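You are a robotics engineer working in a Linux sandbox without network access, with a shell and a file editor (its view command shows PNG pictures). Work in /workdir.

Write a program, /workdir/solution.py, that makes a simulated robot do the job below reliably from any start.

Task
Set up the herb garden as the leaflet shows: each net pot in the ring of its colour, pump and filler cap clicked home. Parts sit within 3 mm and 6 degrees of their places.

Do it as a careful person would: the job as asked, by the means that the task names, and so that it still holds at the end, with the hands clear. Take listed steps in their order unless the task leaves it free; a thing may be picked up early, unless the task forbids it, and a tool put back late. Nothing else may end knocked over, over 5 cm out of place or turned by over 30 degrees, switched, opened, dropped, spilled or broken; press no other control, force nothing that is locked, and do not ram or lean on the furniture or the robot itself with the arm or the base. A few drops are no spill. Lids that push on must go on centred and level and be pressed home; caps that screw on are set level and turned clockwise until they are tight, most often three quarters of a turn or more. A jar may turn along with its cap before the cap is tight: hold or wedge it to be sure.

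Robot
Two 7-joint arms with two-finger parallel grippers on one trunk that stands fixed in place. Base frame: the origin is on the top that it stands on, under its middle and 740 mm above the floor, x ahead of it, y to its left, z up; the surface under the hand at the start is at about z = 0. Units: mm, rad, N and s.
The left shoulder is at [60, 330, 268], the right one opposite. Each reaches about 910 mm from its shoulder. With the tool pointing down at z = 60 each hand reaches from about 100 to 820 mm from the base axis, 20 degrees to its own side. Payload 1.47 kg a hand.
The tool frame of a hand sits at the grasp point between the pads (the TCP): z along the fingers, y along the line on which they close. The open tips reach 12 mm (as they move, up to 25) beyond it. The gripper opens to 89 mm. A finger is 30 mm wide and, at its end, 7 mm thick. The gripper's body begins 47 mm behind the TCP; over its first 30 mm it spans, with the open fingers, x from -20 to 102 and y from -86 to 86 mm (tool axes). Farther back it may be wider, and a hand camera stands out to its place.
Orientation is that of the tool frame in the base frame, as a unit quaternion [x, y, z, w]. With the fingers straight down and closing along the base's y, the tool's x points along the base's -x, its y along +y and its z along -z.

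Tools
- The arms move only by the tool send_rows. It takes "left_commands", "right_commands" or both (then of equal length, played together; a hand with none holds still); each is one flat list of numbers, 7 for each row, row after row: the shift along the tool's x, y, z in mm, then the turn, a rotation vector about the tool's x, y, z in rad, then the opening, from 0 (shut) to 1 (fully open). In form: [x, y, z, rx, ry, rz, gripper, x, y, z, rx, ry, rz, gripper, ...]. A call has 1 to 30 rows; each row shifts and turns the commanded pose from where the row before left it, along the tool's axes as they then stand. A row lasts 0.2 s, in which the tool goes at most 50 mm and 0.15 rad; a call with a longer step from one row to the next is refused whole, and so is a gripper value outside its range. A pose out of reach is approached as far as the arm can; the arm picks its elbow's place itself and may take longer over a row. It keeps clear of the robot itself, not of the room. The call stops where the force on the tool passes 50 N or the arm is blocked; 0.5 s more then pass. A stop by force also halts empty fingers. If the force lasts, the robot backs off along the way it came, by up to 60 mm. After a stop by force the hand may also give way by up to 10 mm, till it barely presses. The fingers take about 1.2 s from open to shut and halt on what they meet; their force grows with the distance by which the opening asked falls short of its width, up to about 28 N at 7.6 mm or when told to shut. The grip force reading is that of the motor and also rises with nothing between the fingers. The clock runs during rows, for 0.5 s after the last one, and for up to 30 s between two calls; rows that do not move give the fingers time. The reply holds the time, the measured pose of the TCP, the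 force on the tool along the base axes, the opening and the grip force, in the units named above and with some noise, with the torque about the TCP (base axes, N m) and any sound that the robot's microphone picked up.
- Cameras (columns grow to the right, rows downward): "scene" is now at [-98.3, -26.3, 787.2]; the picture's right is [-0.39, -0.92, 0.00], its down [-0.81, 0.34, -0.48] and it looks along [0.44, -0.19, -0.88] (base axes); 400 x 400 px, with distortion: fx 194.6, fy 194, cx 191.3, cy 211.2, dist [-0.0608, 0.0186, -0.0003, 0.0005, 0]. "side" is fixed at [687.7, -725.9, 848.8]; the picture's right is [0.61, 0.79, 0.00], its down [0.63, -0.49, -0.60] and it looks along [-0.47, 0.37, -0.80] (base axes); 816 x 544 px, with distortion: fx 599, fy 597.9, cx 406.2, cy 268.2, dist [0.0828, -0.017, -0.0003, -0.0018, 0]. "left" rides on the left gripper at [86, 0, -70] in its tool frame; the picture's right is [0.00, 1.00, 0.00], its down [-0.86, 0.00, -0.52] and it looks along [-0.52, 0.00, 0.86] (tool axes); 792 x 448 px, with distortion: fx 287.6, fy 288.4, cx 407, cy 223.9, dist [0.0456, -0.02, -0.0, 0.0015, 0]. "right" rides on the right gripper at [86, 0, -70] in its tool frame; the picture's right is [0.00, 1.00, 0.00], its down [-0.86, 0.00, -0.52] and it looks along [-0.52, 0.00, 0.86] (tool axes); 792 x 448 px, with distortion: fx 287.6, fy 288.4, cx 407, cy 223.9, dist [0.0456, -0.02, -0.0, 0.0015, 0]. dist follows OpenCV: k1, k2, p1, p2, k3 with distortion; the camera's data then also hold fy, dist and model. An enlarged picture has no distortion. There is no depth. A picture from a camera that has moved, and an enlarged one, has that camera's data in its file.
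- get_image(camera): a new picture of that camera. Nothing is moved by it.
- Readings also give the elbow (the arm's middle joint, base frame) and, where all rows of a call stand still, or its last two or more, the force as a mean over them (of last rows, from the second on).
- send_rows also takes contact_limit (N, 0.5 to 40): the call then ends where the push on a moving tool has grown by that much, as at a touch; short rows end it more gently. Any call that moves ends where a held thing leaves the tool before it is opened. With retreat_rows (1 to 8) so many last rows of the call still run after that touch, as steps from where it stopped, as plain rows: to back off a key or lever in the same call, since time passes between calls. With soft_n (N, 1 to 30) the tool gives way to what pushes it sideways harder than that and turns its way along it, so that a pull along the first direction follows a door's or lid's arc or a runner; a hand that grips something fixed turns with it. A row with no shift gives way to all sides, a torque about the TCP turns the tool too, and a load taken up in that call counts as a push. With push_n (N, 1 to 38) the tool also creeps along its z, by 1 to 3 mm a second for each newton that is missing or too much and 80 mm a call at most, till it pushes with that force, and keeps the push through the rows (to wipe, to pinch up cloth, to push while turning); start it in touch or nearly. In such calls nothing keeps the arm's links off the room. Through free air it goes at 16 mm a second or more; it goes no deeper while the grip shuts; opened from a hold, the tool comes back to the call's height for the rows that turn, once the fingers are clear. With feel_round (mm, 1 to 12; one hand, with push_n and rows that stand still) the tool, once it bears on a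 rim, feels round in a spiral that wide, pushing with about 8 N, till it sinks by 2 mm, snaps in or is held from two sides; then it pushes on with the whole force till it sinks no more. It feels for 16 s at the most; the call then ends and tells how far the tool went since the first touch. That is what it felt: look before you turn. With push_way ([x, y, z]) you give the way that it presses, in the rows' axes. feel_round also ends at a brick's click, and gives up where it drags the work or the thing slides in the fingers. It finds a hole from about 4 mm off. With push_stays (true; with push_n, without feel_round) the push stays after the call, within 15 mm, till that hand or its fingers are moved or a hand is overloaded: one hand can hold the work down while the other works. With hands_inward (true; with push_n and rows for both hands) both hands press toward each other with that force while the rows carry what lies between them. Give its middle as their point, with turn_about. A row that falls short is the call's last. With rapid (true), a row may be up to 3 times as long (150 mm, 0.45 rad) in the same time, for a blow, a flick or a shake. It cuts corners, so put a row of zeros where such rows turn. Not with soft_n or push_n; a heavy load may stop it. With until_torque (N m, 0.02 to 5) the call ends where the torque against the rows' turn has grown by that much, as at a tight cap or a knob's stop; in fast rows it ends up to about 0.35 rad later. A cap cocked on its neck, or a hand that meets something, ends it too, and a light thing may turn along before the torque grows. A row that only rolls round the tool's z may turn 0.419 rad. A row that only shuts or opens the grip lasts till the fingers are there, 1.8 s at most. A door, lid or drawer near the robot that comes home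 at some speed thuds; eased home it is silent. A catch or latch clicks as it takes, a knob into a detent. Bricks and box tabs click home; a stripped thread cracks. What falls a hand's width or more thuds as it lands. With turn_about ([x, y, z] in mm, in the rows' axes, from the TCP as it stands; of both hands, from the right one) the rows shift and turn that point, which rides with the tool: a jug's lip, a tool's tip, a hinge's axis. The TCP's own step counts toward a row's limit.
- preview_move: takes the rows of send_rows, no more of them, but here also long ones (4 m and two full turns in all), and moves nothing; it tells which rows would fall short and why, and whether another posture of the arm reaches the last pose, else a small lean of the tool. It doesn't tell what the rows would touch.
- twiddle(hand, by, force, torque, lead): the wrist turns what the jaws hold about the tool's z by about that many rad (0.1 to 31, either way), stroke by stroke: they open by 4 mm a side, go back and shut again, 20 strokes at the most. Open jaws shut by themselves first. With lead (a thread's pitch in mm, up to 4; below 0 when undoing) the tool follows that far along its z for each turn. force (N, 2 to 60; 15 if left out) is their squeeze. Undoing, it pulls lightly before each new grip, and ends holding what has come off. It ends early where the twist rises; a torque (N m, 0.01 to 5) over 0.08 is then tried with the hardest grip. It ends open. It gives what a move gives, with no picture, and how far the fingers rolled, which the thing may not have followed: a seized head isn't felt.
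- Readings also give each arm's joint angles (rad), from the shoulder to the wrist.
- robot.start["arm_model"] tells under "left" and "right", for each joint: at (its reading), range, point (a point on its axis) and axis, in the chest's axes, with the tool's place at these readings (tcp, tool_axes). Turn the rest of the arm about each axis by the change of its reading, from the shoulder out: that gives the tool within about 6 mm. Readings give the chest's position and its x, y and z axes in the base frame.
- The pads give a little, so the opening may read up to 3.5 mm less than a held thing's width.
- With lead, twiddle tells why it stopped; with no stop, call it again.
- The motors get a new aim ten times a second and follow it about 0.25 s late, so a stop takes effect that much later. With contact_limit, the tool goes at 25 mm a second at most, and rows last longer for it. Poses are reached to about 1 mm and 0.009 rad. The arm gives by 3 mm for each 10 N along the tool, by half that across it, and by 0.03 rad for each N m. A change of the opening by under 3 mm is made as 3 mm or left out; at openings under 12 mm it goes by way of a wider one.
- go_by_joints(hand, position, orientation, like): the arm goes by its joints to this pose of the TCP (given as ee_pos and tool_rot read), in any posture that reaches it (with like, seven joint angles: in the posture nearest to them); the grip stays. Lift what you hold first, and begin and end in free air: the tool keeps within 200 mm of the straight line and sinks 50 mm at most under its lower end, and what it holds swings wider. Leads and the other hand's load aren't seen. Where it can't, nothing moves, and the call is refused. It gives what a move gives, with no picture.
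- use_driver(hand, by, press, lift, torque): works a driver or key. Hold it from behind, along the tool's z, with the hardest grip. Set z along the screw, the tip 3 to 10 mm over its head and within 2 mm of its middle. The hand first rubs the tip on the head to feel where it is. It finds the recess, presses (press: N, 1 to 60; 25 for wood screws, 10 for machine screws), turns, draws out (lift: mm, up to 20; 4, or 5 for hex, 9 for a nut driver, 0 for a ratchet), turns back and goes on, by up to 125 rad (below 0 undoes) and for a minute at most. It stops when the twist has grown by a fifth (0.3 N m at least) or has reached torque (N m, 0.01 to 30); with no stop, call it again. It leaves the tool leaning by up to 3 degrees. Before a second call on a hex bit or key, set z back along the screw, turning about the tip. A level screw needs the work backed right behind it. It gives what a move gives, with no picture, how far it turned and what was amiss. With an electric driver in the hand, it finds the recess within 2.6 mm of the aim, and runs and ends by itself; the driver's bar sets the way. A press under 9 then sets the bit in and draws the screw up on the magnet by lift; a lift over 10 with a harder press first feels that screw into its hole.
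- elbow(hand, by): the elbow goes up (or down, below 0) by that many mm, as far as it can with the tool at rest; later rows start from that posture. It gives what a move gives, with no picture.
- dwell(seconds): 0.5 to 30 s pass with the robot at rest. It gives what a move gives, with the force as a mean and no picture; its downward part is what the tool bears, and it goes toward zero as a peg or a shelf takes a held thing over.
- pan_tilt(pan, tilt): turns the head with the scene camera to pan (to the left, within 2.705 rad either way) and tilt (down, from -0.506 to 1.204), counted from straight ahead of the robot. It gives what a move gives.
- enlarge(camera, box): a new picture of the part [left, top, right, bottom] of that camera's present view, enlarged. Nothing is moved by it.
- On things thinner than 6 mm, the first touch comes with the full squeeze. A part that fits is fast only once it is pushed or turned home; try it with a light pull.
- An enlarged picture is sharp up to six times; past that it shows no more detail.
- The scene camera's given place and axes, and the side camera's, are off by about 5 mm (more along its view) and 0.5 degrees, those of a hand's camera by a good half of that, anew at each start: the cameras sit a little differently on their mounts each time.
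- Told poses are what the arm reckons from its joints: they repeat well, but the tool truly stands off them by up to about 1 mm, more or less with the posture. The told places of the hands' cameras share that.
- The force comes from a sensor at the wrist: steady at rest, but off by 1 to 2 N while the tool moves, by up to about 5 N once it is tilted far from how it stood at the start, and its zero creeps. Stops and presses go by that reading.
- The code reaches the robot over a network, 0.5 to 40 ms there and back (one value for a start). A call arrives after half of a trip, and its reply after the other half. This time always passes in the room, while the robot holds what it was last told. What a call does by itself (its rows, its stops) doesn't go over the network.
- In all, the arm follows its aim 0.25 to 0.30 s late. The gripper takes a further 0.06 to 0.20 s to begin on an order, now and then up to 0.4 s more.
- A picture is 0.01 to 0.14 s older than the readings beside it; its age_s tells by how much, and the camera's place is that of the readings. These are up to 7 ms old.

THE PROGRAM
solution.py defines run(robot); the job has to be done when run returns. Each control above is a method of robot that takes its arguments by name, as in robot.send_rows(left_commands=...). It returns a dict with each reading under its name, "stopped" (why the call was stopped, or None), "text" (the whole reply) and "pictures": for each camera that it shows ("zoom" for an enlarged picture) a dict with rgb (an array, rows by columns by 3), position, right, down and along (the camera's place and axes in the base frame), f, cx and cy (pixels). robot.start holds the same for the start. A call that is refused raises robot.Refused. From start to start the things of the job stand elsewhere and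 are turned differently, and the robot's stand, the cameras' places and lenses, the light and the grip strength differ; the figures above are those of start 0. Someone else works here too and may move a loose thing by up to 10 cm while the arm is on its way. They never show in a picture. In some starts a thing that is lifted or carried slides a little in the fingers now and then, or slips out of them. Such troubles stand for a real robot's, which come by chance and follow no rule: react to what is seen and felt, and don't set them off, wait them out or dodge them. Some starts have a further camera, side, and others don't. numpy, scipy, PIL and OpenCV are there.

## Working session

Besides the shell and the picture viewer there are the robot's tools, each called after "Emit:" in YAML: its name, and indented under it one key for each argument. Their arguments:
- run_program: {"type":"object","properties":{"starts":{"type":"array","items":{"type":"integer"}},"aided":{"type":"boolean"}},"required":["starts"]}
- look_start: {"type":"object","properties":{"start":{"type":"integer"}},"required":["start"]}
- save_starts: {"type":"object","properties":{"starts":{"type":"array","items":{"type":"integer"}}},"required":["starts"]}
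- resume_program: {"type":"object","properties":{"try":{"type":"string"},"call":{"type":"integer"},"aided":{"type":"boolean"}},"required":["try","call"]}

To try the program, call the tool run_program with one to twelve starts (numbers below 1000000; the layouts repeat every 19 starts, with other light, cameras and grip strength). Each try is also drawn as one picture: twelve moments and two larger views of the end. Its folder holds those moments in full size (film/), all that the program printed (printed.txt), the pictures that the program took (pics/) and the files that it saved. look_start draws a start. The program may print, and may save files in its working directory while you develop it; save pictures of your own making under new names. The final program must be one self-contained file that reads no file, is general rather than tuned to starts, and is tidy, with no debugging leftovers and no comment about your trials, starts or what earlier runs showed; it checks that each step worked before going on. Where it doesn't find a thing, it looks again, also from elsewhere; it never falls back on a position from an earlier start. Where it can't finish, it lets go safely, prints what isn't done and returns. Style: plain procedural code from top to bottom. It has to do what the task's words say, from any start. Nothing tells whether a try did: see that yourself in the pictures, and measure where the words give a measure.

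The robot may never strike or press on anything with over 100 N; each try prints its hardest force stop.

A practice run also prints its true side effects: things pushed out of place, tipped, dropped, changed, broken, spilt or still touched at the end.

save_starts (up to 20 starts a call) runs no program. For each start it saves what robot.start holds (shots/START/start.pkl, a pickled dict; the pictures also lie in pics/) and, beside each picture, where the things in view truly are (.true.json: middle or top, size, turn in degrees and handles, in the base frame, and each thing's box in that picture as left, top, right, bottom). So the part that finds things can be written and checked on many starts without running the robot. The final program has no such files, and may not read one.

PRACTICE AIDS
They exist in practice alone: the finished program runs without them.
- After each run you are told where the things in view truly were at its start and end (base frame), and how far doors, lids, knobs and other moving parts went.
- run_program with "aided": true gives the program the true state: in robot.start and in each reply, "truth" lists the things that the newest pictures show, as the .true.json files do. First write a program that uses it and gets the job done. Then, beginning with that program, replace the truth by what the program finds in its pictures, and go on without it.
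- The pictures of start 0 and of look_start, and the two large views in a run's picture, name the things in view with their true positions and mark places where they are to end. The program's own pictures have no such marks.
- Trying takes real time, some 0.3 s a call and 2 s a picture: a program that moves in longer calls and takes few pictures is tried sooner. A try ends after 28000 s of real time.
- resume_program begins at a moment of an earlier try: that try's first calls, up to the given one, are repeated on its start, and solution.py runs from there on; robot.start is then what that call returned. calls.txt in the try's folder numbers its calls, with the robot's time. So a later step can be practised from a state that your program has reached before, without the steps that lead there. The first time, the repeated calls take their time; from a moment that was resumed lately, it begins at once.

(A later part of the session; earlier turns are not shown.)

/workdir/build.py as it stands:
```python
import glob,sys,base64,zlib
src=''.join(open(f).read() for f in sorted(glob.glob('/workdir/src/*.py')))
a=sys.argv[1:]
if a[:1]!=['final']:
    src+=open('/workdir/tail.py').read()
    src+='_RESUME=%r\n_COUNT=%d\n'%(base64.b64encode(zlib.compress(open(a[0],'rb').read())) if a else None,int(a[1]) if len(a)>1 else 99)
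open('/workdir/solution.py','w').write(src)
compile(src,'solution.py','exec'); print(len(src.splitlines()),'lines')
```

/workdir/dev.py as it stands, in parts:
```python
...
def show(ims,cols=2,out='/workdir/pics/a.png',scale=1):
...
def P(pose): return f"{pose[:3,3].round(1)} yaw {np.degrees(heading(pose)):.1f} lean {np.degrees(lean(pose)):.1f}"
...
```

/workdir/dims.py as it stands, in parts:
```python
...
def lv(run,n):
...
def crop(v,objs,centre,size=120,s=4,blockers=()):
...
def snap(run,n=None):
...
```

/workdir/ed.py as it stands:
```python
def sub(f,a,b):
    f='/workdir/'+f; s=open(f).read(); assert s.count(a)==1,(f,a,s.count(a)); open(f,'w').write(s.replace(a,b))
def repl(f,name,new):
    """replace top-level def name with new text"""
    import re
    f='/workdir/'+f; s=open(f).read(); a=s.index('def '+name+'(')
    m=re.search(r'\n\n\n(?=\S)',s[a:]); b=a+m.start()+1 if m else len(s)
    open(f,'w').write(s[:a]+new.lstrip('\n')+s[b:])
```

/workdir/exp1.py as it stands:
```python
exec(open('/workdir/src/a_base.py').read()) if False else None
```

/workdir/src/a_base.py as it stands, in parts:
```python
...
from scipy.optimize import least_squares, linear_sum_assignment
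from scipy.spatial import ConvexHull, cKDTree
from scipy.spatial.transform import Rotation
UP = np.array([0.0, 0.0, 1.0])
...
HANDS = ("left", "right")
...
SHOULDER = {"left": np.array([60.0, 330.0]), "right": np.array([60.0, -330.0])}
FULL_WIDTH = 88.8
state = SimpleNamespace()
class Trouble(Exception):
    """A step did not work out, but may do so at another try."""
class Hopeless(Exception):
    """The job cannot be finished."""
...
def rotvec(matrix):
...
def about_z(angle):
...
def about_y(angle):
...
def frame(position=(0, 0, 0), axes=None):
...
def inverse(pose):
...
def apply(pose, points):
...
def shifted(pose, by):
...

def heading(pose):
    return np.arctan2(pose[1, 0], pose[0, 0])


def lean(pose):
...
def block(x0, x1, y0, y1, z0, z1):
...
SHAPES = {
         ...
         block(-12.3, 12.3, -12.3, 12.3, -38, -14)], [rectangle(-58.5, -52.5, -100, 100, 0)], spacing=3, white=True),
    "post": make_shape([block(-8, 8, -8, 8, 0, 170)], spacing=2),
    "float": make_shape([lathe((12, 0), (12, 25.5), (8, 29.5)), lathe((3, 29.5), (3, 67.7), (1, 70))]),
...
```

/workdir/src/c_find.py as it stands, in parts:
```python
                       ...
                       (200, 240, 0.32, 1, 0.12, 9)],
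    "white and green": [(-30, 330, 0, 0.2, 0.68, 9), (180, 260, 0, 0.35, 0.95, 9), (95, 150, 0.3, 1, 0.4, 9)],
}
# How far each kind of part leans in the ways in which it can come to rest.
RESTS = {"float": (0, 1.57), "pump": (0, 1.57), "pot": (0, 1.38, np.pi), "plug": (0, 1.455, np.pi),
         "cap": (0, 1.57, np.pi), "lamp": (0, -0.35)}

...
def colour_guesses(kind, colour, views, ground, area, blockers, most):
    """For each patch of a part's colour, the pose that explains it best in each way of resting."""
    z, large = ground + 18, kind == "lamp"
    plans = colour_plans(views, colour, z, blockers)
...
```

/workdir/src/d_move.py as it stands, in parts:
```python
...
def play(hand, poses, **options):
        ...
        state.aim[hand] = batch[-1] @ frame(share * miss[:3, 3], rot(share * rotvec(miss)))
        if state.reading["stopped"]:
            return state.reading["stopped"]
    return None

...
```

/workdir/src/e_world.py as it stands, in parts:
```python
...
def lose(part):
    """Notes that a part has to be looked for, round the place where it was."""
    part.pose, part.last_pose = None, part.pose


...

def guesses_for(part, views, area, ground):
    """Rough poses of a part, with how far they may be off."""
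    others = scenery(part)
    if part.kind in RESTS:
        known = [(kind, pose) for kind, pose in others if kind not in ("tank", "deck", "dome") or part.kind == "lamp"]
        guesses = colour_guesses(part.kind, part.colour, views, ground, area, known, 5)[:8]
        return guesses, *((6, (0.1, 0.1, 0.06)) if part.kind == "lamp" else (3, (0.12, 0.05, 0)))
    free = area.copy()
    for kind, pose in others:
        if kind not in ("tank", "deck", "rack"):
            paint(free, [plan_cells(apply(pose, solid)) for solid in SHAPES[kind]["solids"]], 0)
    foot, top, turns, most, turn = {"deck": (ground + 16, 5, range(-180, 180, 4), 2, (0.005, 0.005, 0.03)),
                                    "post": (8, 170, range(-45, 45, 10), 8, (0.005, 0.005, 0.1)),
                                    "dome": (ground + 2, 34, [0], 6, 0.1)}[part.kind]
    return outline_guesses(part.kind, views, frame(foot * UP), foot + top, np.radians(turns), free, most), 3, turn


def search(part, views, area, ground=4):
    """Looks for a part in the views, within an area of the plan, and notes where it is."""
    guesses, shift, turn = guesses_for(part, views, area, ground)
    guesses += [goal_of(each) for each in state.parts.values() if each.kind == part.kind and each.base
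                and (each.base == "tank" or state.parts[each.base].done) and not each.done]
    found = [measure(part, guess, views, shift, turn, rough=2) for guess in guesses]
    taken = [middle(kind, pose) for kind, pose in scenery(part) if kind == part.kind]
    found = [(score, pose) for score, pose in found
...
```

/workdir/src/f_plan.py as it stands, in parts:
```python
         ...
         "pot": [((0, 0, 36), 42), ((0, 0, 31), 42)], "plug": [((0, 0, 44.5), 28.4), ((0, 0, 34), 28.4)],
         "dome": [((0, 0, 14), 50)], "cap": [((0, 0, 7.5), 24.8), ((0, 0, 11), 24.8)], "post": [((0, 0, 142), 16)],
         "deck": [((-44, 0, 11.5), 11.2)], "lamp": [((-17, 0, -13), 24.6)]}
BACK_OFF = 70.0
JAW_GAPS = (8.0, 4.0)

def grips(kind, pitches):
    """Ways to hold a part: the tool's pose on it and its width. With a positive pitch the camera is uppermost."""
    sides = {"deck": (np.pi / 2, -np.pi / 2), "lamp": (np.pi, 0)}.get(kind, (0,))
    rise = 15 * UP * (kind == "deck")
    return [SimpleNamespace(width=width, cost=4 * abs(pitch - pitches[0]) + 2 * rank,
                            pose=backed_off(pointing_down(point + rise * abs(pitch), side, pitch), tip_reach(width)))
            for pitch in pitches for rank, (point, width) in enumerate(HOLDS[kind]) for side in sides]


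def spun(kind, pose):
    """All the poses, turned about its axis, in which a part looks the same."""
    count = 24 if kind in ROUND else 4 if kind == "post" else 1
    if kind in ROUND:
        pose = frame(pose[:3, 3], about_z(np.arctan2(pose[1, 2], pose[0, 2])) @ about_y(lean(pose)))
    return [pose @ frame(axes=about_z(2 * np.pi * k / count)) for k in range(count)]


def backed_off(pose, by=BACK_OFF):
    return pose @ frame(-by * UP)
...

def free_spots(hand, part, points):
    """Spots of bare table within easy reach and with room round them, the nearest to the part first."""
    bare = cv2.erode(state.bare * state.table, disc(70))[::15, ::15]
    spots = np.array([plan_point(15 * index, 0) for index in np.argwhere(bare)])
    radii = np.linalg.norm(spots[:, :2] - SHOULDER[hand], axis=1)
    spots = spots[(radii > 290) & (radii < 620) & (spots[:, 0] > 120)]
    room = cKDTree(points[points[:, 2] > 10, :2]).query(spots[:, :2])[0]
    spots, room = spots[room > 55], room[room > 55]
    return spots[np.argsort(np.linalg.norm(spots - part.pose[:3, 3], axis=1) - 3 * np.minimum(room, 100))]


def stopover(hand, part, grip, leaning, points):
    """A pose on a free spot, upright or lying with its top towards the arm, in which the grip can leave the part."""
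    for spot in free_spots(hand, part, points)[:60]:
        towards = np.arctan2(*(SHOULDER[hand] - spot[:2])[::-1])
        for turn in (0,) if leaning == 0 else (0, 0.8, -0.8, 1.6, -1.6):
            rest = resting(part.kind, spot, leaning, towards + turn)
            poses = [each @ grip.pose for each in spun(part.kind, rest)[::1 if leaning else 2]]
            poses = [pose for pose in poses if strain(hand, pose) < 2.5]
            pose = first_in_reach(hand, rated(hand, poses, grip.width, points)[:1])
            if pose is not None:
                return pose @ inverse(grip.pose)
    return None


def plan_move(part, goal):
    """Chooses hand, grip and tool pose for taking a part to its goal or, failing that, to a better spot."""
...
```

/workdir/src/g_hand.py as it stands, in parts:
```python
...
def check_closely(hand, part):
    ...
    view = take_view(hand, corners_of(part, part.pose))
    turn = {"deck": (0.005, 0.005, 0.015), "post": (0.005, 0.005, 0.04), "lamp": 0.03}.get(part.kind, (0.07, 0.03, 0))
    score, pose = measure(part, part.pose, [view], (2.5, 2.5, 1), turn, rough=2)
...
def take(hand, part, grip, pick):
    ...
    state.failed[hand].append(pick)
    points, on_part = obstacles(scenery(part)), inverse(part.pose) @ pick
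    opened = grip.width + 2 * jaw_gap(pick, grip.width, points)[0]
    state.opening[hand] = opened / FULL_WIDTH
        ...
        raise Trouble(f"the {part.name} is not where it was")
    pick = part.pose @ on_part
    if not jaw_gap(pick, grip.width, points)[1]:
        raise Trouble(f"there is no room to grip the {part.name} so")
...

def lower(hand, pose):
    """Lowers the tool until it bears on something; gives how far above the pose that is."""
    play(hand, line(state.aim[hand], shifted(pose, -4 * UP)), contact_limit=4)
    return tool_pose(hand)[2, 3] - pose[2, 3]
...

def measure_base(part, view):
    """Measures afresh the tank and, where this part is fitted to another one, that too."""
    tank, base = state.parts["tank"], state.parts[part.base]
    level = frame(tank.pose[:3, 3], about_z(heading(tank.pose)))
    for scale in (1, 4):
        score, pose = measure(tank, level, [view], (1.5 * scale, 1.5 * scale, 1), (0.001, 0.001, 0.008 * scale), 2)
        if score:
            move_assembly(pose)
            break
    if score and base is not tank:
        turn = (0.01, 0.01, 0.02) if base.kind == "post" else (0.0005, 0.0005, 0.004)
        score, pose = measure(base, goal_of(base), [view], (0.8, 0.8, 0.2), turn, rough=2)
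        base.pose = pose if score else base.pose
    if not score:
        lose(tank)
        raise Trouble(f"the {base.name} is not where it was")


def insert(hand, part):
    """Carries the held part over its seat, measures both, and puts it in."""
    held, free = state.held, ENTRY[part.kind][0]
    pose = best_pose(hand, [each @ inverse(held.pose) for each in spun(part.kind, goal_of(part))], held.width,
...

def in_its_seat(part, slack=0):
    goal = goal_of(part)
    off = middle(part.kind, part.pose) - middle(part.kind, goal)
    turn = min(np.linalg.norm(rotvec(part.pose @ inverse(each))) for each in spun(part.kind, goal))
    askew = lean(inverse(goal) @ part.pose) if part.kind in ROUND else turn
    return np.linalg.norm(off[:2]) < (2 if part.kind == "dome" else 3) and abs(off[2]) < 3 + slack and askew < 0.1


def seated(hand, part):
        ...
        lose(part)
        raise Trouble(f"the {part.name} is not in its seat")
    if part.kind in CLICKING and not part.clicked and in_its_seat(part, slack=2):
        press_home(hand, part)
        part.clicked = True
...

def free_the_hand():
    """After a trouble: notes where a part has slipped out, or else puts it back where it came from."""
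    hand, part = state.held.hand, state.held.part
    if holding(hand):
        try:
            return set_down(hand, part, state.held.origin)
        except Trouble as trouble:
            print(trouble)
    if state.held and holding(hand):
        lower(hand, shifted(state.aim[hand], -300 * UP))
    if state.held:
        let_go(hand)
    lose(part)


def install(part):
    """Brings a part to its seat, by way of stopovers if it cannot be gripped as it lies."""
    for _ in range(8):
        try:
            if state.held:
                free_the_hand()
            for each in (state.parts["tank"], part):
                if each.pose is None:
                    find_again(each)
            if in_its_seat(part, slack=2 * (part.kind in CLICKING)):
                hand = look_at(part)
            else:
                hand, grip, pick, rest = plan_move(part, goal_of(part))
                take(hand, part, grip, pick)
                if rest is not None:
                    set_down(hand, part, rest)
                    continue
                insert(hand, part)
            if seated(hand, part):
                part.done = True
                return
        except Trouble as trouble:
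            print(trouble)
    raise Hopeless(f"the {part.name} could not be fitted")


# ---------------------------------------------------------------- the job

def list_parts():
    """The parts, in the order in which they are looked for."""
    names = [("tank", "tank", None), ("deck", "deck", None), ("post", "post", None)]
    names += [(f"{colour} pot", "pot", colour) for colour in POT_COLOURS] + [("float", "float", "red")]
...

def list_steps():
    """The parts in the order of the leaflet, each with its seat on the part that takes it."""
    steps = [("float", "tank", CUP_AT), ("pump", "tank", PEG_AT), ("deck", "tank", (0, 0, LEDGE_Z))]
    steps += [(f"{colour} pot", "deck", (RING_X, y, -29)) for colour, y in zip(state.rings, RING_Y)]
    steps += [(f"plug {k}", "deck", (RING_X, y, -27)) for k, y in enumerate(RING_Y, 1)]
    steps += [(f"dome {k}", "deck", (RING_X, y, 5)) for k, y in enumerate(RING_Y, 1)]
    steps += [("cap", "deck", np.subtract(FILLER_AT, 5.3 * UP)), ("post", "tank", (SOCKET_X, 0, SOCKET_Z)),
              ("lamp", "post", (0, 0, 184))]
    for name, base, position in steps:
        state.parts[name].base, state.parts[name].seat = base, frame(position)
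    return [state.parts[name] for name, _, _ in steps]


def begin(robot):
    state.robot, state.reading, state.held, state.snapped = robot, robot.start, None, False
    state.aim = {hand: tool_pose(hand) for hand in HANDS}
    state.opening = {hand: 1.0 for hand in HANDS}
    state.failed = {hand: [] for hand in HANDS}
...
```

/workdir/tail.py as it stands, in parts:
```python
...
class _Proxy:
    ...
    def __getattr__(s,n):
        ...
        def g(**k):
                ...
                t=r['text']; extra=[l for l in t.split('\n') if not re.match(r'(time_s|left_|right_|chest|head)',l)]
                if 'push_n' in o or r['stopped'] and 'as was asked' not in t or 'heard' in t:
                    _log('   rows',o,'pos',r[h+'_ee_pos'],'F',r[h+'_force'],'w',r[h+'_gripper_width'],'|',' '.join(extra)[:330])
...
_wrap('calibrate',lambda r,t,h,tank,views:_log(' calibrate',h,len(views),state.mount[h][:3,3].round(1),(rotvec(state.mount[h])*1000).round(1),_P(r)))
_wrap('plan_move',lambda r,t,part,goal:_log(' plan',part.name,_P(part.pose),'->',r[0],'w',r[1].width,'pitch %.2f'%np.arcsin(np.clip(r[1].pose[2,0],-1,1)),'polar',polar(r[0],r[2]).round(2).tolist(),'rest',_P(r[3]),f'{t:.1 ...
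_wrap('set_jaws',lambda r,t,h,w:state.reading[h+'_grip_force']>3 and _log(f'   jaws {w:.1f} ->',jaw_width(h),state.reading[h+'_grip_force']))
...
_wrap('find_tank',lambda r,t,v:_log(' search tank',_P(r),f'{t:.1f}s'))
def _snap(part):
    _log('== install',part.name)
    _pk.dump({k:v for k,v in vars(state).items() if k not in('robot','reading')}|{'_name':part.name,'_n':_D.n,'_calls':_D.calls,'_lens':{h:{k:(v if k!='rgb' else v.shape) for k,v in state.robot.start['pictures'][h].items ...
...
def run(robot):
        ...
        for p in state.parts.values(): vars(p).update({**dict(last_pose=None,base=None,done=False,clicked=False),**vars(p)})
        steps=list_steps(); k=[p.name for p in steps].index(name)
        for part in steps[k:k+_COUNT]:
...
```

```bash
cd /workdir && cat > t17.py <<'E'
exec(open('dims.py').read())
ims=[]
for r in ('017_start0','017_start1','017_start3','017_start5'):
    snap(r,int(sorted(glob.glob(f'runs/{r}/s[0-9]*.pkl'))[0][-8:-4]))
    im=np.dstack([state.bare*160,state.table*80,state.boards*255]).astype(np.uint8).copy()
    for kind,pose in scenery():
        for s in SHAPES[kind]['solids']:
            cv2.polylines(im,[cv2.convexHull(plan_cells(apply(pose,s)).astype(np.int32))],True,(255,255,255))
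    ims.append(im[::-1,::-1])
ims.append(lv('017_start3',33)[0]['rgb']); ims.append(lv('017_start3',12)[0]['rgb'])
show(ims,2)
E
python t17.py
```

```text
(no output)
```

View /workdir/pics/a.png

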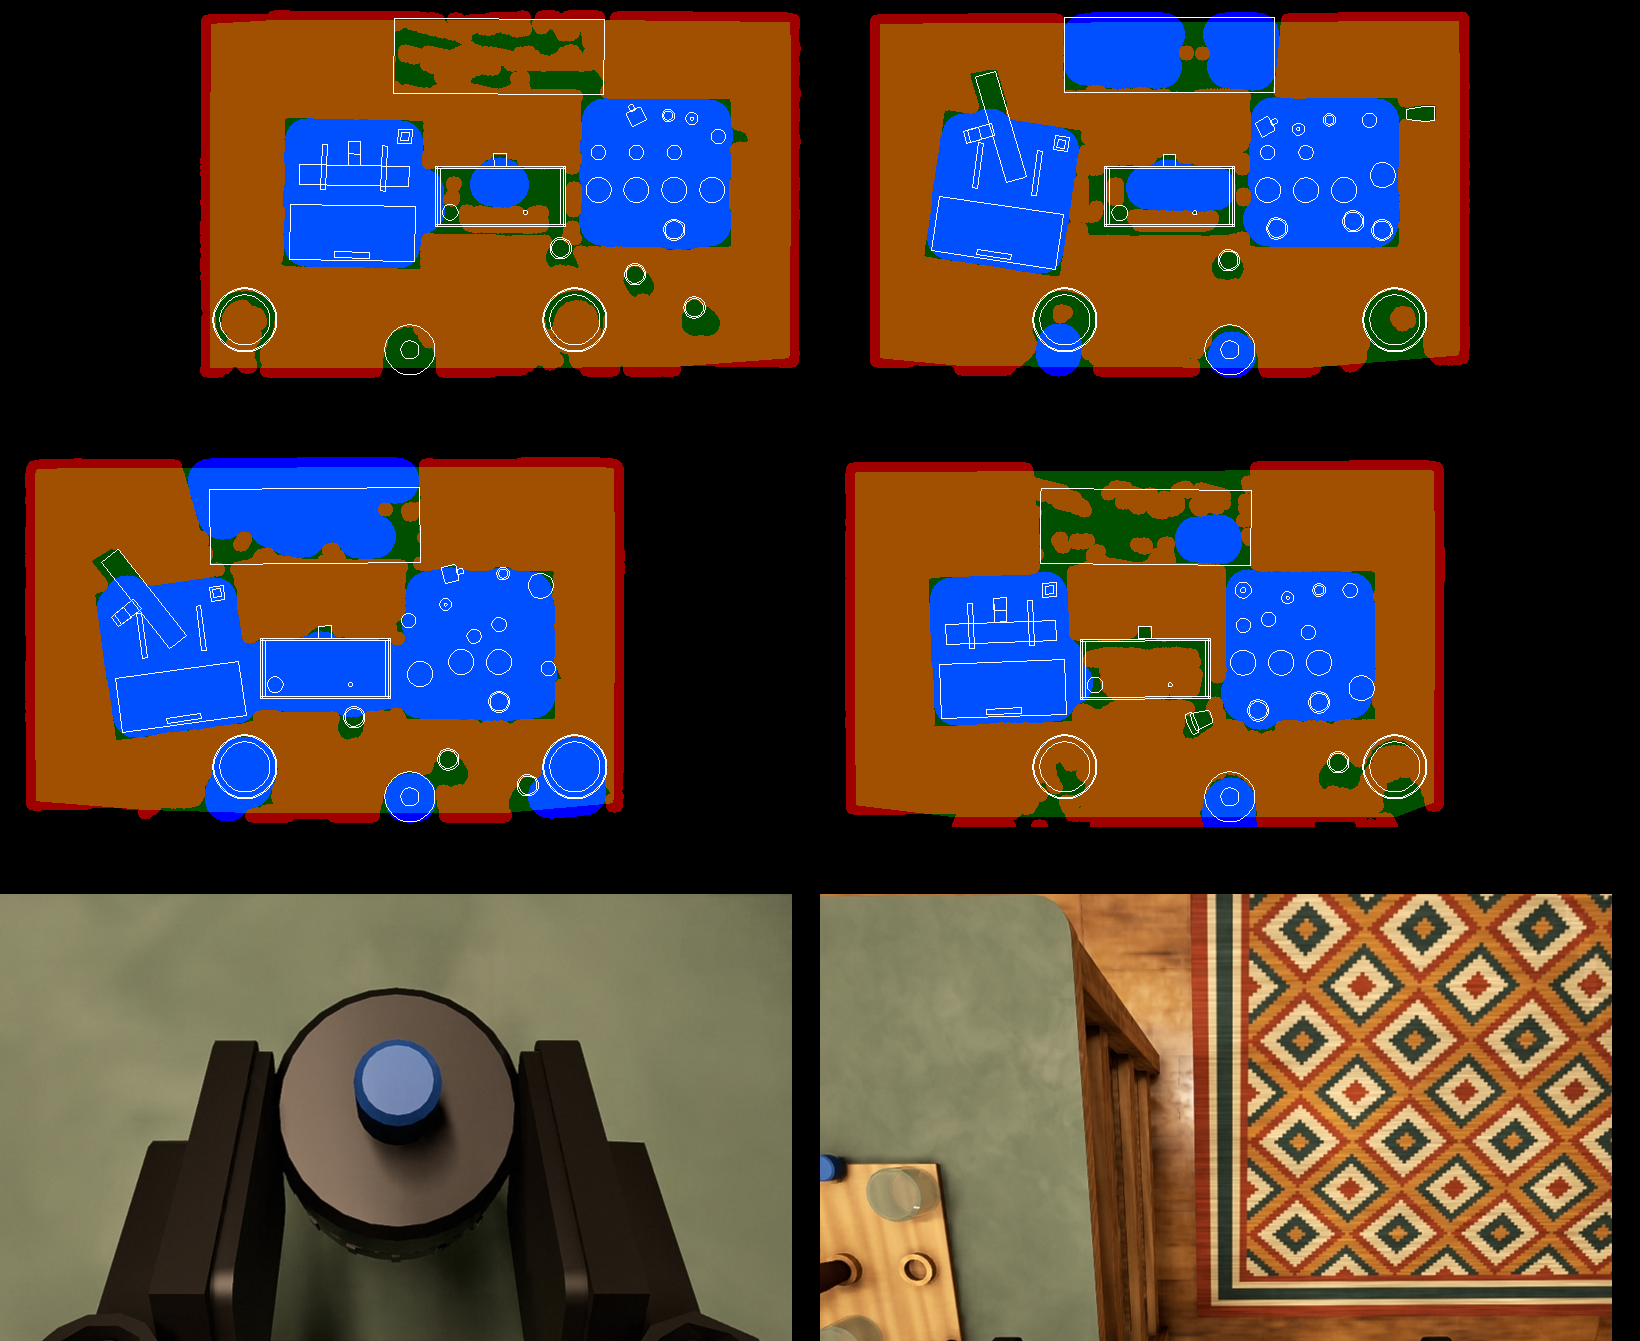

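```bash
cd /workdir && cat > t17.py <<'E'
exec(open('dims.py').read())
ims=[]
for n in (87,105,85,83):
    v,F,D=lv('017_start5',n)
    p=F['post']; 
    ims.append(crop(v,[('post',p)],apply(p,(0,0,170)),size=50,s=5))
    ims.append(crop(v,[],apply(p,(0,0,170)),size=50,s=5))
show(ims,4,scale=0.8)
E
python t17.py
```

```text
(no output)
```

View /workdir/pics/a.png

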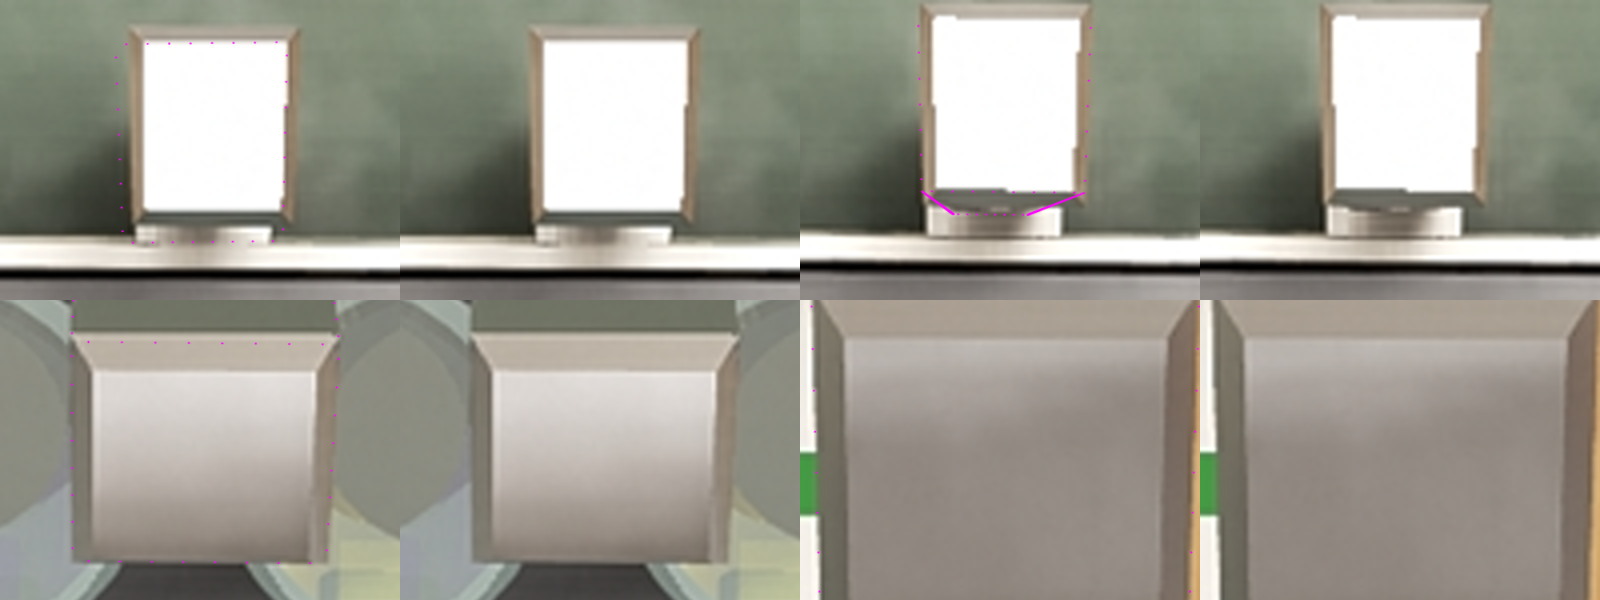

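```bash
cd /workdir && cp -r src src_v17 && cat > e1.py <<'E'
from ed import sub,repl
sub('src/a_base.py','"post": make_shape([block(-8, 8, -8, 8, 0, 170)], spacing=2),',
 '"post": make_shape([np.vstack([block(-8, 8, -8, 8, 1.4, 168.6), block(-6.6, 6.6, -6.6, 6.6, 0, 170)])], spacing=2),')
E
python e1.py && cat > t17.py <<'E'
exec(open('dims.py').read())
ims=[]
for n in (87,105,85,83):
    v,F,D=lv('017_start5',n)
    tank=F.get('tank')
    g=tank@frame((SOCKET_X,0,SOCKET_Z)) if n!=83 else F['post']
    bl=[(k,p) for k,p in D['scenery'] if k in('tank','rack')]
    for sh,tu in (((0.8,0.8,0.2),(0.01,0.01,0.02)),((1.5,1.5,0.4),0.02)):
        p=fit('post',g,[v],doubt(sh,tu,turn_axes=g),bl,2)
        print(n,P(p),apply(p,(0,0,170)).round(1),edge_support('post',p,[v],bl))
    ims.append(crop(v,[('post',p)],apply(p,(0,0,170)),size=50,s=5,blockers=bl))
show(ims,4,scale=0.8)
E
python t17.py
```

```text
87 [327.6 169.3  19.8] yaw 0.0 lean 0.1 [327.6 169.6 189.8] 0.7297297297297297
87 [327.7 169.1  20.2] yaw 0.1 lean 0.2 [327.6 169.6 190.2] 0.7162162162162162
105 [327.4 169.7  19.9] yaw 0.4 lean 0.0 [327.4 169.7 189.9] 0.8191489361702128
105 [327.5 170.1  20. ] yaw 0.2 lean 0.1 [327.3 169.7 190. ] 0.8263157894736842
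85 [328.7 169.3  20. ] yaw -0.0 lean 0.4 [327.4 169.5 190. ] 0.8292205707232156
85 [328.9 169.3  20.1] yaw -0.0 lean 0.5 [327.5 169.5 190.1] 0.8341323479016622
83 [415.  361.1   7.2] yaw 2.2 lean 0.5 [413.4 361.3 177.1] 0.9158878504672897
83 [414.9 361.1   7.5] yaw 2.1 lean 0.4 [413.6 361.4 177.5] 0.9205607476635514
```

```bash
cd /workdir && cat > e1.py <<'E'
from ed import sub,repl
# ---- finding
sub('src/c_find.py','''    "white and green": [(-30, 330, 0, 0.2, 0.68, 9), (180, 260, 0, 0.35, 0.95, 9), (95, 150, 0.3, 1, 0.4, 9)],
}''','''    "white": [(-30, 330, 0, 0.2, 0.68, 9), (180, 260, 0, 0.35, 0.95, 9)],
    "white and green": [(-30, 330, 0, 0.2, 0.68, 9), (180, 260, 0, 0.35, 0.95, 9), (95, 150, 0.3, 1, 0.4, 9)],
}''')
sub('src/c_find.py','"cap": (0, 1.57, np.pi), "lamp": (0, -0.35)}','"cap": (0, 1.57, np.pi), "lamp": (0, -0.35), "post": (1.57, 1.25, 0.9)}')
sub('src/c_find.py','z, large = ground + 18, kind == "lamp"','z, large = ground + 18, kind in ("lamp", "post")')
repl('src/e_world.py','guesses_for','''
def guesses_for(part, views, area, ground):
    """Rough poses of a part, each with the shift and the turns by which it may be off."""
    others, guesses = scenery(part), []
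    if part.colour or part.kind == "post" and part.last_pose is not None:
        known = [(kind, pose) for kind, pose in others if kind not in ("tank", "deck", "dome") or part.kind not in ROUND]
        off = (3, (0.12, 0.05, 0)) if part.kind in ROUND else (6, (0.1, 0.1, 0.06))
        guesses += [(pose, *off)
                    for pose in colour_guesses(part.kind, part.colour or "white", views, ground, area, known, 5)[:8]]
    if not part.colour:
        free = area.copy()
        for kind, pose in others:
            if kind not in ("tank", "deck", "rack"):
                paint(free, [plan_cells(apply(pose, solid)) for solid in SHAPES[kind]["solids"]], 0)
        foot, top, turns, most, turn = {"deck": (ground + 16, 5, range(-180, 180, 4), 2, (0.005, 0.005, 0.03)),
                                        "post": (8, 170, range(-45, 45, 10), 8, (0.005, 0.005, 0.1)),
                                        "dome": (ground + 2, 34, [0], 6, 0.1)}[part.kind]
        guesses += [(pose, 3, turn) for pose in
                    outline_guesses(part.kind, views, frame(foot * UP), foot + top, np.radians(turns), free, most)]
    return guesses
''')
sub('src/e_world.py','''    guesses, shift, turn = guesses_for(part, views, area, ground)
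    guesses += [goal_of(each) for each in state.parts.values() if each.kind == part.kind and each.base
                and (each.base == "tank" or state.parts[each.base].done) and not each.done]
    found = [measure(part, guess, views, shift, turn, rough=2) for guess in guesses]
''','''    guesses = guesses_for(part, views, area, ground)
    guesses += [(goal_of(each), 3, 0.05) for each in state.parts.values() if each.kind == part.kind and each.base
                and (each.base == "tank" or state.parts[each.base].done) and not each.done]
    found = [measure(part, guess, views, shift, turn, rough=2) for guess, shift, turn in guesses]
''')
# ---- travel
repl('src/e_world.py','travel','''
def routes(hand, start, goal):
    """Stations on ways up, across and down, ever higher, and also by way of upright poses."""
    for z in np.arange(min(start[2, 3], goal[2, 3]), 426, 25):
        up, over = (at_height(pose, max(z, pose[2, 3])) for pose in (start, goal))
        yield [up, over]
        yield [up, upright(hand, up), upright(hand, over), over]
        yield [upright(hand, up), upright(hand, over)]


def travel(hand, goal):
    """Goes to a goal by the lowest route on which the hand and what it holds clear everything."""
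    start, held = state.aim[hand], state.held if state.held and state.held.hand == hand else None
    boxes = hand_boxes(*sorted([jaw_width(hand), FULL_WIDTH * state.opening[hand]]))
    points = obstacles([(kind, pose) for kind, pose in (scenery(held.part) if held else scenery())
                        if kind not in ("column", "pole")])
    if held:
        for solid in SHAPES[held.part.kind]["solids"]:
            corners = apply(held.pose, solid)
            boxes.append(np.column_stack([corners.min(0), corners.max(0)]).ravel())
    first, last = (min(20, clearance(pose, boxes, points) - 3) for pose in (start, goal))
    for stations in routes(hand, start, goal):
        legs = [(a, b, need) for a, b, need in zip([start, *stations], [*stations, goal],
                                                   [first, *[20] * (len(stations) - 1), last])
                if not np.allclose(a, b, atol=0.01)]
        if (all(clearance(pose, boxes, points) >= need for a, b, need in legs[::-1] for pose in [a, *arc(hand, a, b)])
                and in_reach(hand, *stations, goal)):
            return follow(hand, [pose for a, b, _ in legs for pose in [*arc(hand, a, b), b]][:-1] or [goal])
    raise Trouble(f"the {hand} hand has no free way")
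''')
sub('src/d_move.py','''        if state.reading["stopped"]:
            return state.reading["stopped"]
''','''        if state.held and "left the tool" in (state.reading["stopped"] or ""):
            raise Trouble(f"the {state.held.part.name} has slipped out")
        if state.reading["stopped"]:
            return state.reading["stopped"]
''')
# ---- planning
repl('src/f_plan.py','grips','''
def grips(kind, pitches):
    """Ways to hold a part: the tool's pose on it and its width. With a positive pitch the camera is uppermost."""
    found = []
    for pitch, (rank, (point, width)) in product(pitches, enumerate(HOLDS[kind])):
        if kind == "deck":
            point = point + 15 * abs(pitch) * UP
        if kind == "post" and pitch > 0.6:
            point = np.add(point, (15 * abs(np.cos(pitch)) - 5.5, 0, 0))
        found += [SimpleNamespace(width=width, cost=4 * abs(pitch - pitches[0]) + 2 * rank,
                                  pose=backed_off(pointing_down(point, side, pitch), tip_reach(width)))
                  for side in {"deck": (np.pi / 2, -np.pi / 2), "lamp": (np.pi, 0)}.get(kind, (0,))]
    return found
''')
repl('src/f_plan.py','spun','''
def spun(kind, pose):
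    """All the poses in which a part looks the same."""
    if kind in ROUND:
        pose = frame(pose[:3, 3], about_z(np.arctan2(pose[1, 2], pose[0, 2])) @ about_y(lean(pose)))
    count = 24 if kind in ROUND else 4 if kind == "post" else 1
    ends = [pose, pose @ frame(170 * UP, about_y(np.pi))] if kind == "post" else [pose]
    return [end @ frame(axes=about_z(2 * np.pi * k / count)) for end in ends for k in range(count)]
''')
repl('src/f_plan.py','free_spots','''
def free_spots(hand, part, points):
    """Spots of bare table with room round them, the more so beside tall things; the handiest come first."""
    size = SHAPES[part.kind]["radius"]
    bare = cv2.erode(state.bare * state.table, disc(2 * size + 10))[::15, ::15]
    spots = np.array([plan_point(15 * index, 0) for index in np.argwhere(bare)]).reshape(-1, 3)
    radii = np.linalg.norm(spots[:, :2] - SHOULDER[hand], axis=1)
    tall = points[points[:, 2] > 10][::4]
    room = np.array([(np.linalg.norm(tall[:, :2] - spot[:2], axis=1) - 0.4 * tall[:, 2]).min() for spot in spots]) - size
    cost = np.linalg.norm(spots - part.pose[:3, 3], axis=1) + np.abs(radii - 400) - 3 * np.minimum(room, 60)
    usable = (radii > 290) & (radii < 600) & (spots[:, 0] > 120) & (room > 12)
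    return spots[usable][np.argsort(cost[usable])]
''')
repl('src/f_plan.py','stopover','''
def stopover(hand, part, grip, leaning, points):
    """A pose on a free spot, upright or lying with its top towards the arm, in which the grip can leave the part."""
    for spot in free_spots(hand, part, points)[:60]:
        towards = np.arctan2(*(SHOULDER[hand] - spot[:2])[::-1])
        for turn in (0, 0.8, -0.8, 1.6, -1.6) if leaning else (np.pi,):
            rest = resting(part.kind, spot, leaning, towards + turn)
            poses = [each @ grip.pose for each in spun(part.kind, rest)[::1 if leaning else 2]]
            poses = [pose for pose in poses if strain(hand, pose) < 2.5]
            pose = first_in_reach(hand, rated(hand, poses, grip.width, points)[:1])
            if pose is not None:
                return pose @ inverse(grip.pose)
    return None
''')
repl('src/f_plan.py','plan_move','''
def stages(part):
    """What to try for a part, in turn: how it is to lean at a stopover (None: straight to its seat), and pitches."""
    if part.kind == "post":
        return [(None, (0, 0.25, -0.25, 0.45, -0.45, 0.8, 0.95, 1.1, 1.25)), (1.57, (1.57, 1.3, 1.85))]
    if part.kind not in ROUND:
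        return [(None, (0, 0.25, -0.25, 0.45, -0.45)), (0, (0, 0.25, -0.25, 0.45, -0.45))]
    return [(None, (0,)), (0, (0, -0.3, 0.3, -0.5, -0.65) if lean(part.pose) < 0.6 else (0.8, 0.95, 1.1, 1.25)),
            (0, (0.5, 0.65, 1.35)),
            (np.pi / 2 if part.kind == "dome" else RESTS[part.kind][1], (1.4, -1.4, 1.7, -1.7, 2, -2, 2.4, -2.4))]


def plan_move(part, to_try):
    """Chooses hand, grip and tool pose for taking a part to its seat or to a stopover; None if there is no way."""
    points = obstacles(scenery(part))

    def tool_poses(pose):
        return rated(hand, [each @ grip.pose for each in spun(part.kind, pose)], grip.width, points)

    for leaning, pitches in to_try:
        options = []
        for grip, hand in product(grips(part.kind, pitches), HANDS):
            picks = tool_poses(part.pose)
            places = tool_poses(goal_of(part)) if picks and leaning is None else [(0, None)]
            if picks and places:
                cost = picks[0][0] + places[0][0] + grip.cost + 1.5 * (state.aim[hand][2, 3] > 370)
                options.append((cost, hand, grip, picks, places))
        for _, hand, grip, picks, places in sorted(options, key=lambda option: option[0]):
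            plan = SimpleNamespace(part=part, hand=hand, grip=grip, pick=first_in_reach(hand, picks), rest=None)
            if plan.pick is not None and leaning is not None:
                plan.rest = stopover(hand, part, grip, leaning, points)
            if plan.rest is not None or plan.pick is not None and leaning is None and first_in_reach(hand, places) is not None:
                return plan
    return None


def plan_for(part):
    """The next move towards fitting a part: if it is hemmed in, a neighbour is moved out of the way."""
    def distance(other):
        return np.linalg.norm(middle(other.kind, other.pose) - middle(part.kind, part.pose))

    loose = [other for other in state.parts.values()
             if other is not part and other.kind in ROUND and other.pose is not None and not other.done]
    for other in [part, *sorted(loose, key=distance)[:3]]:
        plan = plan_move(other, stages(other)[other is not part:]) if distance(other) < 150 else None
        if plan:
            return plan
    raise Hopeless(f"no hand can get at the {part.name}")
''')
sub('src/a_base.py','from scipy.spatial import ConvexHull, cKDTree','from scipy.spatial import ConvexHull')
# ---- handling
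sub('src/g_hand.py','"post": (0.005, 0.005, 0.04), "lamp": 0.03}','"post": (0.01, 0.01, 0.04), "lamp": 0.03}')
sub('src/g_hand.py','''    points, on_part = obstacles(scenery(part)), inverse(part.pose) @ pick
''','''    points, part.pose = obstacles(scenery(part)), pick @ inverse(grip.pose)
''')
sub('src/g_hand.py','    pick = part.pose @ on_part\n','    pick = part.pose @ grip.pose\n')
sub('src/g_hand.py','''    lower(hand, pose)
    let_go(hand)
    part.pose = settled''','''    if lower(hand, pose) > 2:
        lower(hand, pose)
    let_go(hand)
    part.pose = settled''')
repl('src/g_hand.py','measure_base','''
def measure_base(part, view):
    """Measures afresh the tank and, where this part is fitted to another one, that too."""
    tank, base = state.parts["tank"], state.parts[part.base]
    level = frame(tank.pose[:3, 3], about_z(heading(tank.pose)))
    for scale in (1, 4):
        score, pose = measure(tank, level, [view], (1.5 * scale, 1.5 * scale, 1), (0.001, 0.001, 0.008 * scale), 2)
        if score:
            move_assembly(pose)
            break
    else:
        lose(tank)
        raise Trouble("the tank is not where it was")
    if base is not tank:
        turn = (0.01, 0.01, 0.02) if base.kind == "post" else (0.0005, 0.0005, 0.004)
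        score, pose = measure(base, goal_of(base), [view], (0.8, 0.8, 0.2), turn, rough=2)
        if not score:
            base.done = False
            raise Trouble(f"the {base.name} is not where it was")
        base.pose = pose
''')
repl('src/g_hand.py','in_its_seat','''
def in_its_seat(part, slack=0):
    goal = goal_of(part)
    off = middle(part.kind, part.pose) - middle(part.kind, goal)
    askew = lean(inverse(goal) @ part.pose) if part.kind in ROUND else angle_between(part.pose, goal)
    return np.linalg.norm(off[:2]) < (2 if part.kind == "dome" else 3) and abs(off[2]) < 3 + slack and askew < 0.1
''')
sub('src/a_base.py','''def heading(pose):''','''def angle_between(a, b):
    return np.linalg.norm(rotvec(a @ inverse(b)))


def heading(pose):''')
sub('src/g_hand.py','''        raise Trouble(f"the {part.name} is not in its seat")
''','''        raise Trouble(f"the {part.name} is not in its seat")
    part.pose = min(spun(part.kind, part.pose), key=lambda pose: angle_between(pose, goal_of(part)))
''')
repl('src/g_hand.py','free_the_hand','''
def free_the_hand():
    """After a trouble: puts the held part back where it came from, or else notes where it has slipped out."""
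    held, hand = state.held, state.held.hand
    try:
        if holding(hand):
            return set_down(hand, held.part, held.origin)
    except Trouble as trouble:
        print(trouble)
    if state.held:
        state.held = None
        if holding(hand):
            lower(hand, shifted(state.aim[hand], -300 * UP))
            set_jaws(hand, held.width + 12)
        held.part.pose = tool_pose(hand) @ held.pose
        play(hand, line(state.aim[hand], backed_off(state.aim[hand]), 20))
    lose(held.part)
''')
repl('src/g_hand.py','install','''
def install(part):
    """Brings a part to its seat, by way of stopovers if it cannot be gripped as it lies, and checks it there."""
    tank, base = state.parts["tank"], state.parts[part.base]
    for _ in range(10):
        try:
            if state.held:
                free_the_hand()
            if tank.pose is None:
                find_again(tank)
            if base is not tank and not base.done:
                install(base)
            if part.pose is None:
                find_again(part)
            if in_its_seat(part, slack=2 * (part.kind in CLICKING)):
                hand = look_at(part)
            else:
                part.done, plan = False, plan_for(part)
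                hand = plan.hand
                take(hand, plan.part, plan.grip, plan.pick)
                if plan.rest is not None:
                    set_down(hand, plan.part, plan.rest)
                    continue
                insert(hand, part)
            part.done = seated(hand, part)
            if part.done:
                return
        except Trouble as trouble:
            print(trouble)
    raise Hopeless(f"the {part.name} could not be fitted")
''')
sub('src/e_world.py','    part.pose, part.last_pose = None, part.pose\n','    part.pose, part.last_pose, part.done = None, part.pose, False\n')
repl('src/g_hand.py','list_steps','''
def list_steps():
    """The parts in the order of the leaflet, each with its seat on the part that takes it.

    Those that are easily knocked come up again, for a second look, before they are covered.
    """
    pots = [(f"{colour} pot", "deck", (RING_X, y, -29)) for colour, y in zip(state.rings, RING_Y)]
    plugs = [(f"plug {k}", "deck", (RING_X, y, -27)) for k, y in enumerate(RING_Y, 1)]
    domes = [(f"dome {k}", "deck", (RING_X, y, 5)) for k, y in enumerate(RING_Y, 1)]
    steps = [("float", "tank", CUP_AT), ("pump", "tank", PEG_AT), ("float", "tank", CUP_AT),
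             ("deck", "tank", (0, 0, LEDGE_Z)), *pots, *plugs, *domes,
             ("cap", "deck", np.subtract(FILLER_AT, 5.3 * UP)), ("post", "tank", (SOCKET_X, 0, SOCKET_Z)), *domes,
             ("lamp", "post", (0, 0, 184))]
    for name, base, position in steps:
        state.parts[name].base, state.parts[name].seat = base, frame(position)
    return [state.parts[name] for name, _, _ in steps]
''')
sub('tail.py',"""_wrap('plan_move',lambda r,t,part,goal:_log(' plan',part.name,_P(part.pose),'->',r[0],'w',r[1].width,'pitch %.2f'%np.arcsin(np.clip(r[1].pose[2,0],-1,1)),'polar',polar(r[0],r[2]).round(2).tolist(),'rest',_P(r[3]),f'{t:.1f}s'))""",
"""_wrap('plan_move',lambda r,t,part,goal:_log(' plan',part.name,_P(part.pose),'->',*([r.hand,'w',r.grip.width,'pitch %.2f'%np.arctan2(r.grip.pose[2,0],-r.grip.pose[2,2]),'polar',polar(r.hand,r.pick).round(2).tolist(),'rest',_P(r.rest)] if r else ['NONE']),f'{t:.1f}s'))""")
sub('tail.py',"""or 'heard' in t:""","""or 'heard' in t or 'short' in t:""")
sub('tail.py',"""def _snap(part):
    _log('== install',part.name)""","""def _snap(part):
    _log('== install',part.name+'?'*part.done)""")
sub('tail.py',"k=[p.name for p in steps].index(name)","k=[p.name for p in steps].index(name); k=[i for i,p in enumerate(steps) if p.name==name][-1] if state.parts[name].done else k")
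E
python e1.py && python build.py && grep -n "in_its_seat" src/*.py
```

```text
1682 lines
src/g_hand.py:198:def in_its_seat(part, slack=0):
src/g_hand.py:216:    if part.kind in CLICKING and not part.clicked and in_its_seat(part, slack=2):
src/g_hand.py:220:    return in_its_seat(part)
src/g_hand.py:254:            if in_its_seat(part, slack=2 * (part.kind in CLICKING)):
```

```bash
cd /workdir && cat > e1.py <<'E'
from ed import sub,repl
repl('src/g_hand.py','in_its_seat','''
def in_its_seat(part, slack=0):
    goal = goal_of(part)
    off = middle(part.kind, part.pose) - middle(part.kind, goal)
    turn = min(angle_between(pose, goal) for pose in spun(part.kind, part.pose))
    askew = lean(inverse(goal) @ part.pose) if part.kind in ROUND else turn
    return np.linalg.norm(off[:2]) < (2 if part.kind == "dome" else 3) and abs(off[2]) < 3 + slack and askew < 0.1
''')
E
python e1.py && python build.py && cat > t18.py <<'E'
# offline planning smoke test with a fake robot
exec(open('dims.py').read())
def in_reach(*a,**k): return True
def make_room(h): pass
for r,n in (('017_start0',117),('017_start3',114),('017_start1',493)):
    name=snap(r,n); state.reading={h+'_gripper_width':40 for h in HANDS}
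    part=state.parts[name]
    if name=='post': part.pose=resting('post',np.array([443,162,0.]),1.57,0.5)
    t=time.time(); p=plan_for(part)
    print(r,p.part.name,p.hand,polar(p.hand,p.pick).round(2),'pitch',np.arctan2(p.grip.pose[2,0],-p.grip.pose[2,2]).round(2),p.rest is not None and P(p.rest),round(time.time()-t,1))
E
python t18.py
```

```text
1683 lines
017_start0 pump right [420.86  -0.3   47.88   0.79   0.09  -0.09] pitch 1.7 [ 462. -264.   16.] yaw 53.1 lean 90.0 2.8
017_start3 pump right [454.     0.54  43.47  -1.88   0.59  -0.19] pitch 0.95 [ 540. -220.    0.] yaw 120.0 lean 0.0 2.6
Traceback (most recent call last):
  File "/workdir/t18.py", line 9, in <module>
    t=time.time(); p=plan_for(part)
                     ~~~~~~~~^^^^^^
  File "/workdir/src/f_plan.py", line 163, in plan_for
    raise Hopeless(f"no hand can get at the {part.name}")
Hopeless: no hand can get at the post
```

```bash
cd /workdir && cat > t18.py <<'E'
exec(open('dims.py').read())
def in_reach(*a,**k): return True
def make_room(h): pass
name=snap('017_start1',493); state.reading={h+'_gripper_width':40 for h in HANDS}
part=state.parts[name]
part.pose=resting('post',np.array([443,162,0.]),1.57,0.5)
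points=obstacles(scenery(part))
for g in grips('post',(0.8,1.1,1.25,1.57,1.85)):
  for hand in HANDS:
    for e in spun('post',part.pose):
        p=e@g.pose
        if p[2,2]<-0.15: print(hand,np.arctan2(g.pose[2,0],-g.pose[2,2]).round(2),polar(hand,p).round(2),round(strain(hand,p),1),jaw_gap(p,16,points),clearance(p,hand_boxes(14,24),points[:1]))
E
python t18.py
```

```text
left 0.8 [467.12  -0.29  30.57   0.79  -0.55   0.54] 0.4 (4.0, 0) 0.0
left 0.8 [377.57  -0.57  30.46  -2.07   0.68  -0.37] 1.6 (4.0, 0) 0.0
right 0.8 [691.99   0.87  30.57  -0.37   0.28   0.72] inf (4.0, 0) 0.0
right 0.8 [556.38   0.96  30.46   2.68  -0.34  -0.69] 4.1 (4.0, 0) 0.0
left 1.1 [462.95  -0.3   31.16   0.8   -0.34   0.33] 0.2 (4.0, 0) 2.6145022900274633
left 1.1 [380.46  -0.56  31.05  -2.09   0.41  -0.23] 1.3 (4.0, 0) 2.502436846245537
right 1.1 [686.46   0.87  31.16  -0.37   0.17   0.44] inf (4.0, 0) 2.6145022900274633
right 1.1 [561.7    0.96  31.05   2.68  -0.21  -0.42] 2.8 (4.0, 0) 2.502436846245537
left 1.25 [460.6   -0.3   30.49   0.8   -0.23   0.22] 0.2 (8.0, np.float64(0.19080397067165222)) 2.6146681436815236
left 1.25 [382.13  -0.55  30.39  -2.09   0.28  -0.16] 1.3 (4.0, 0) 2.501220410468875
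right 1.25 [683.32   0.87  30.49  -0.37   0.12   0.3 ] inf (8.0, np.float64(0.19080397067165222)) 2.6146681436815236
right 1.25 [564.73   0.95  30.39   2.69  -0.14  -0.29] 2.2 (4.0, 0) 2.501220410468875
left 1.57 [455.3   -0.31  27.01   0.81  -0.    -0.  ] 0.2 (4.0, 0) 2.614815979202419
left 1.57 [386.02  -0.53  26.92  -2.11   0.    -0.  ] 1.3 (4.0, 0) 2.5001449519621985
right 1.57 [676.18   0.88  27.01  -0.38  -0.     0.  ] 5.1 (4.0, 0) 2.614815979202419
right 1.57 [571.63   0.95  26.92   2.69  -0.    -0.  ] 2.2 (4.0, 0) 2.5001449519621985
left 1.85 [450.7   -0.32  30.19   0.82   0.21  -0.19] 0.2 (8.0, np.float64(2.59174281625571)) 2.59174281625571
left 1.85 [389.53  -0.52  30.11  -2.13  -0.24   0.15] 1.4 (4.0, 0) 2.5239222543375845
right 1.85 [669.91   0.88  30.19  -0.38  -0.1   -0.26] 0.5 (8.0, np.float64(2.59174281625571)) 2.59174281625571
right 1.85 [577.71   0.94  30.11   2.7    0.12   0.25] 4.9 (4.0, 0) 2.5239222543375845
```

```bash
cd /workdir && cat > e1.py <<'E'
from ed import sub,repl
sub('src/f_plan.py','''         "dome": [((0, 0, 14), 50)], "cap": [((0, 0, 7.5), 24.8), ((0, 0, 11), 24.8)], "post": [((0, 0, 142), 16)],
         "deck": [((-44, 0, 11.5), 11.2)], "lamp": [((-17, 0, -13), 24.6)]}''',
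'''         "dome": [((0, 0, 14), 50)], "cap": [((0, 0, 7.5), 24.8), ((0, 0, 11), 24.8)],
         "post": [((0, 0, 142), 16), ((0, 0, 115), 16), ((0, 0, 85), 16)],
         "deck": [((-44, 0, 11.5), 11.2)], "lamp": [((-17, 0, -13), 24.6)]}''')
sub('src/f_plan.py','-0.45, 0.8, 0.95, 1.1, 1.25))','-0.45, 0.95, 1.1, 1.25))')
E
python e1.py; python build.py; cat > t18.py <<'E'
exec(open('dims.py').read())
def in_reach(*a,**k): return True
def make_room(h): pass
name=snap('017_start1',493); state.reading={h+'_gripper_width':40 for h in HANDS}
part=state.parts[name]
for sp,a in (((443,162,0.),0.5),((443,162,0.),1.5),((443,62,0.),0.),((250,500,8.),2)):
  part.pose=resting('post',np.array(sp),1.57,a)
  for k in range(3):
    t=time.time()
    try: p=plan_for(part)
    except Hopeless as e: print(e); break
    print(sp,p.hand,polar(p.hand,p.pick).round(2),'pitch',np.arctan2(p.grip.pose[2,0],-p.grip.pose[2,2]).round(2),p.grip.pose[:3,3].round(),p.rest is not None and P(p.rest),round(time.time()-t,1))
    if p.rest is None: break
    part.pose=p.rest
E
python t18.py
```

```text
1684 lines
(443, 162, 0.0) left [442.25  -0.35  30.47   0.85  -0.24   0.21] pitch 1.25 [ 22.   0. 123.] False 0.8
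(443, 162, 0.0) left [399.98  -0.24  31.19   1.74  -0.61  -0.11] pitch 0.95 [ 23.   0. 156.] False 1.2
(443, 62, 0.0) left [498.79  -0.57  30.47   0.57  -0.17   0.27] pitch 1.25 [ 22.   0. 123.] False 1.0
(250, 500, 8.0) left [284.28   0.97  39.19   1.03  -0.53   0.32] pitch 0.95 [ 23.   0. 156.] False 1.0
```

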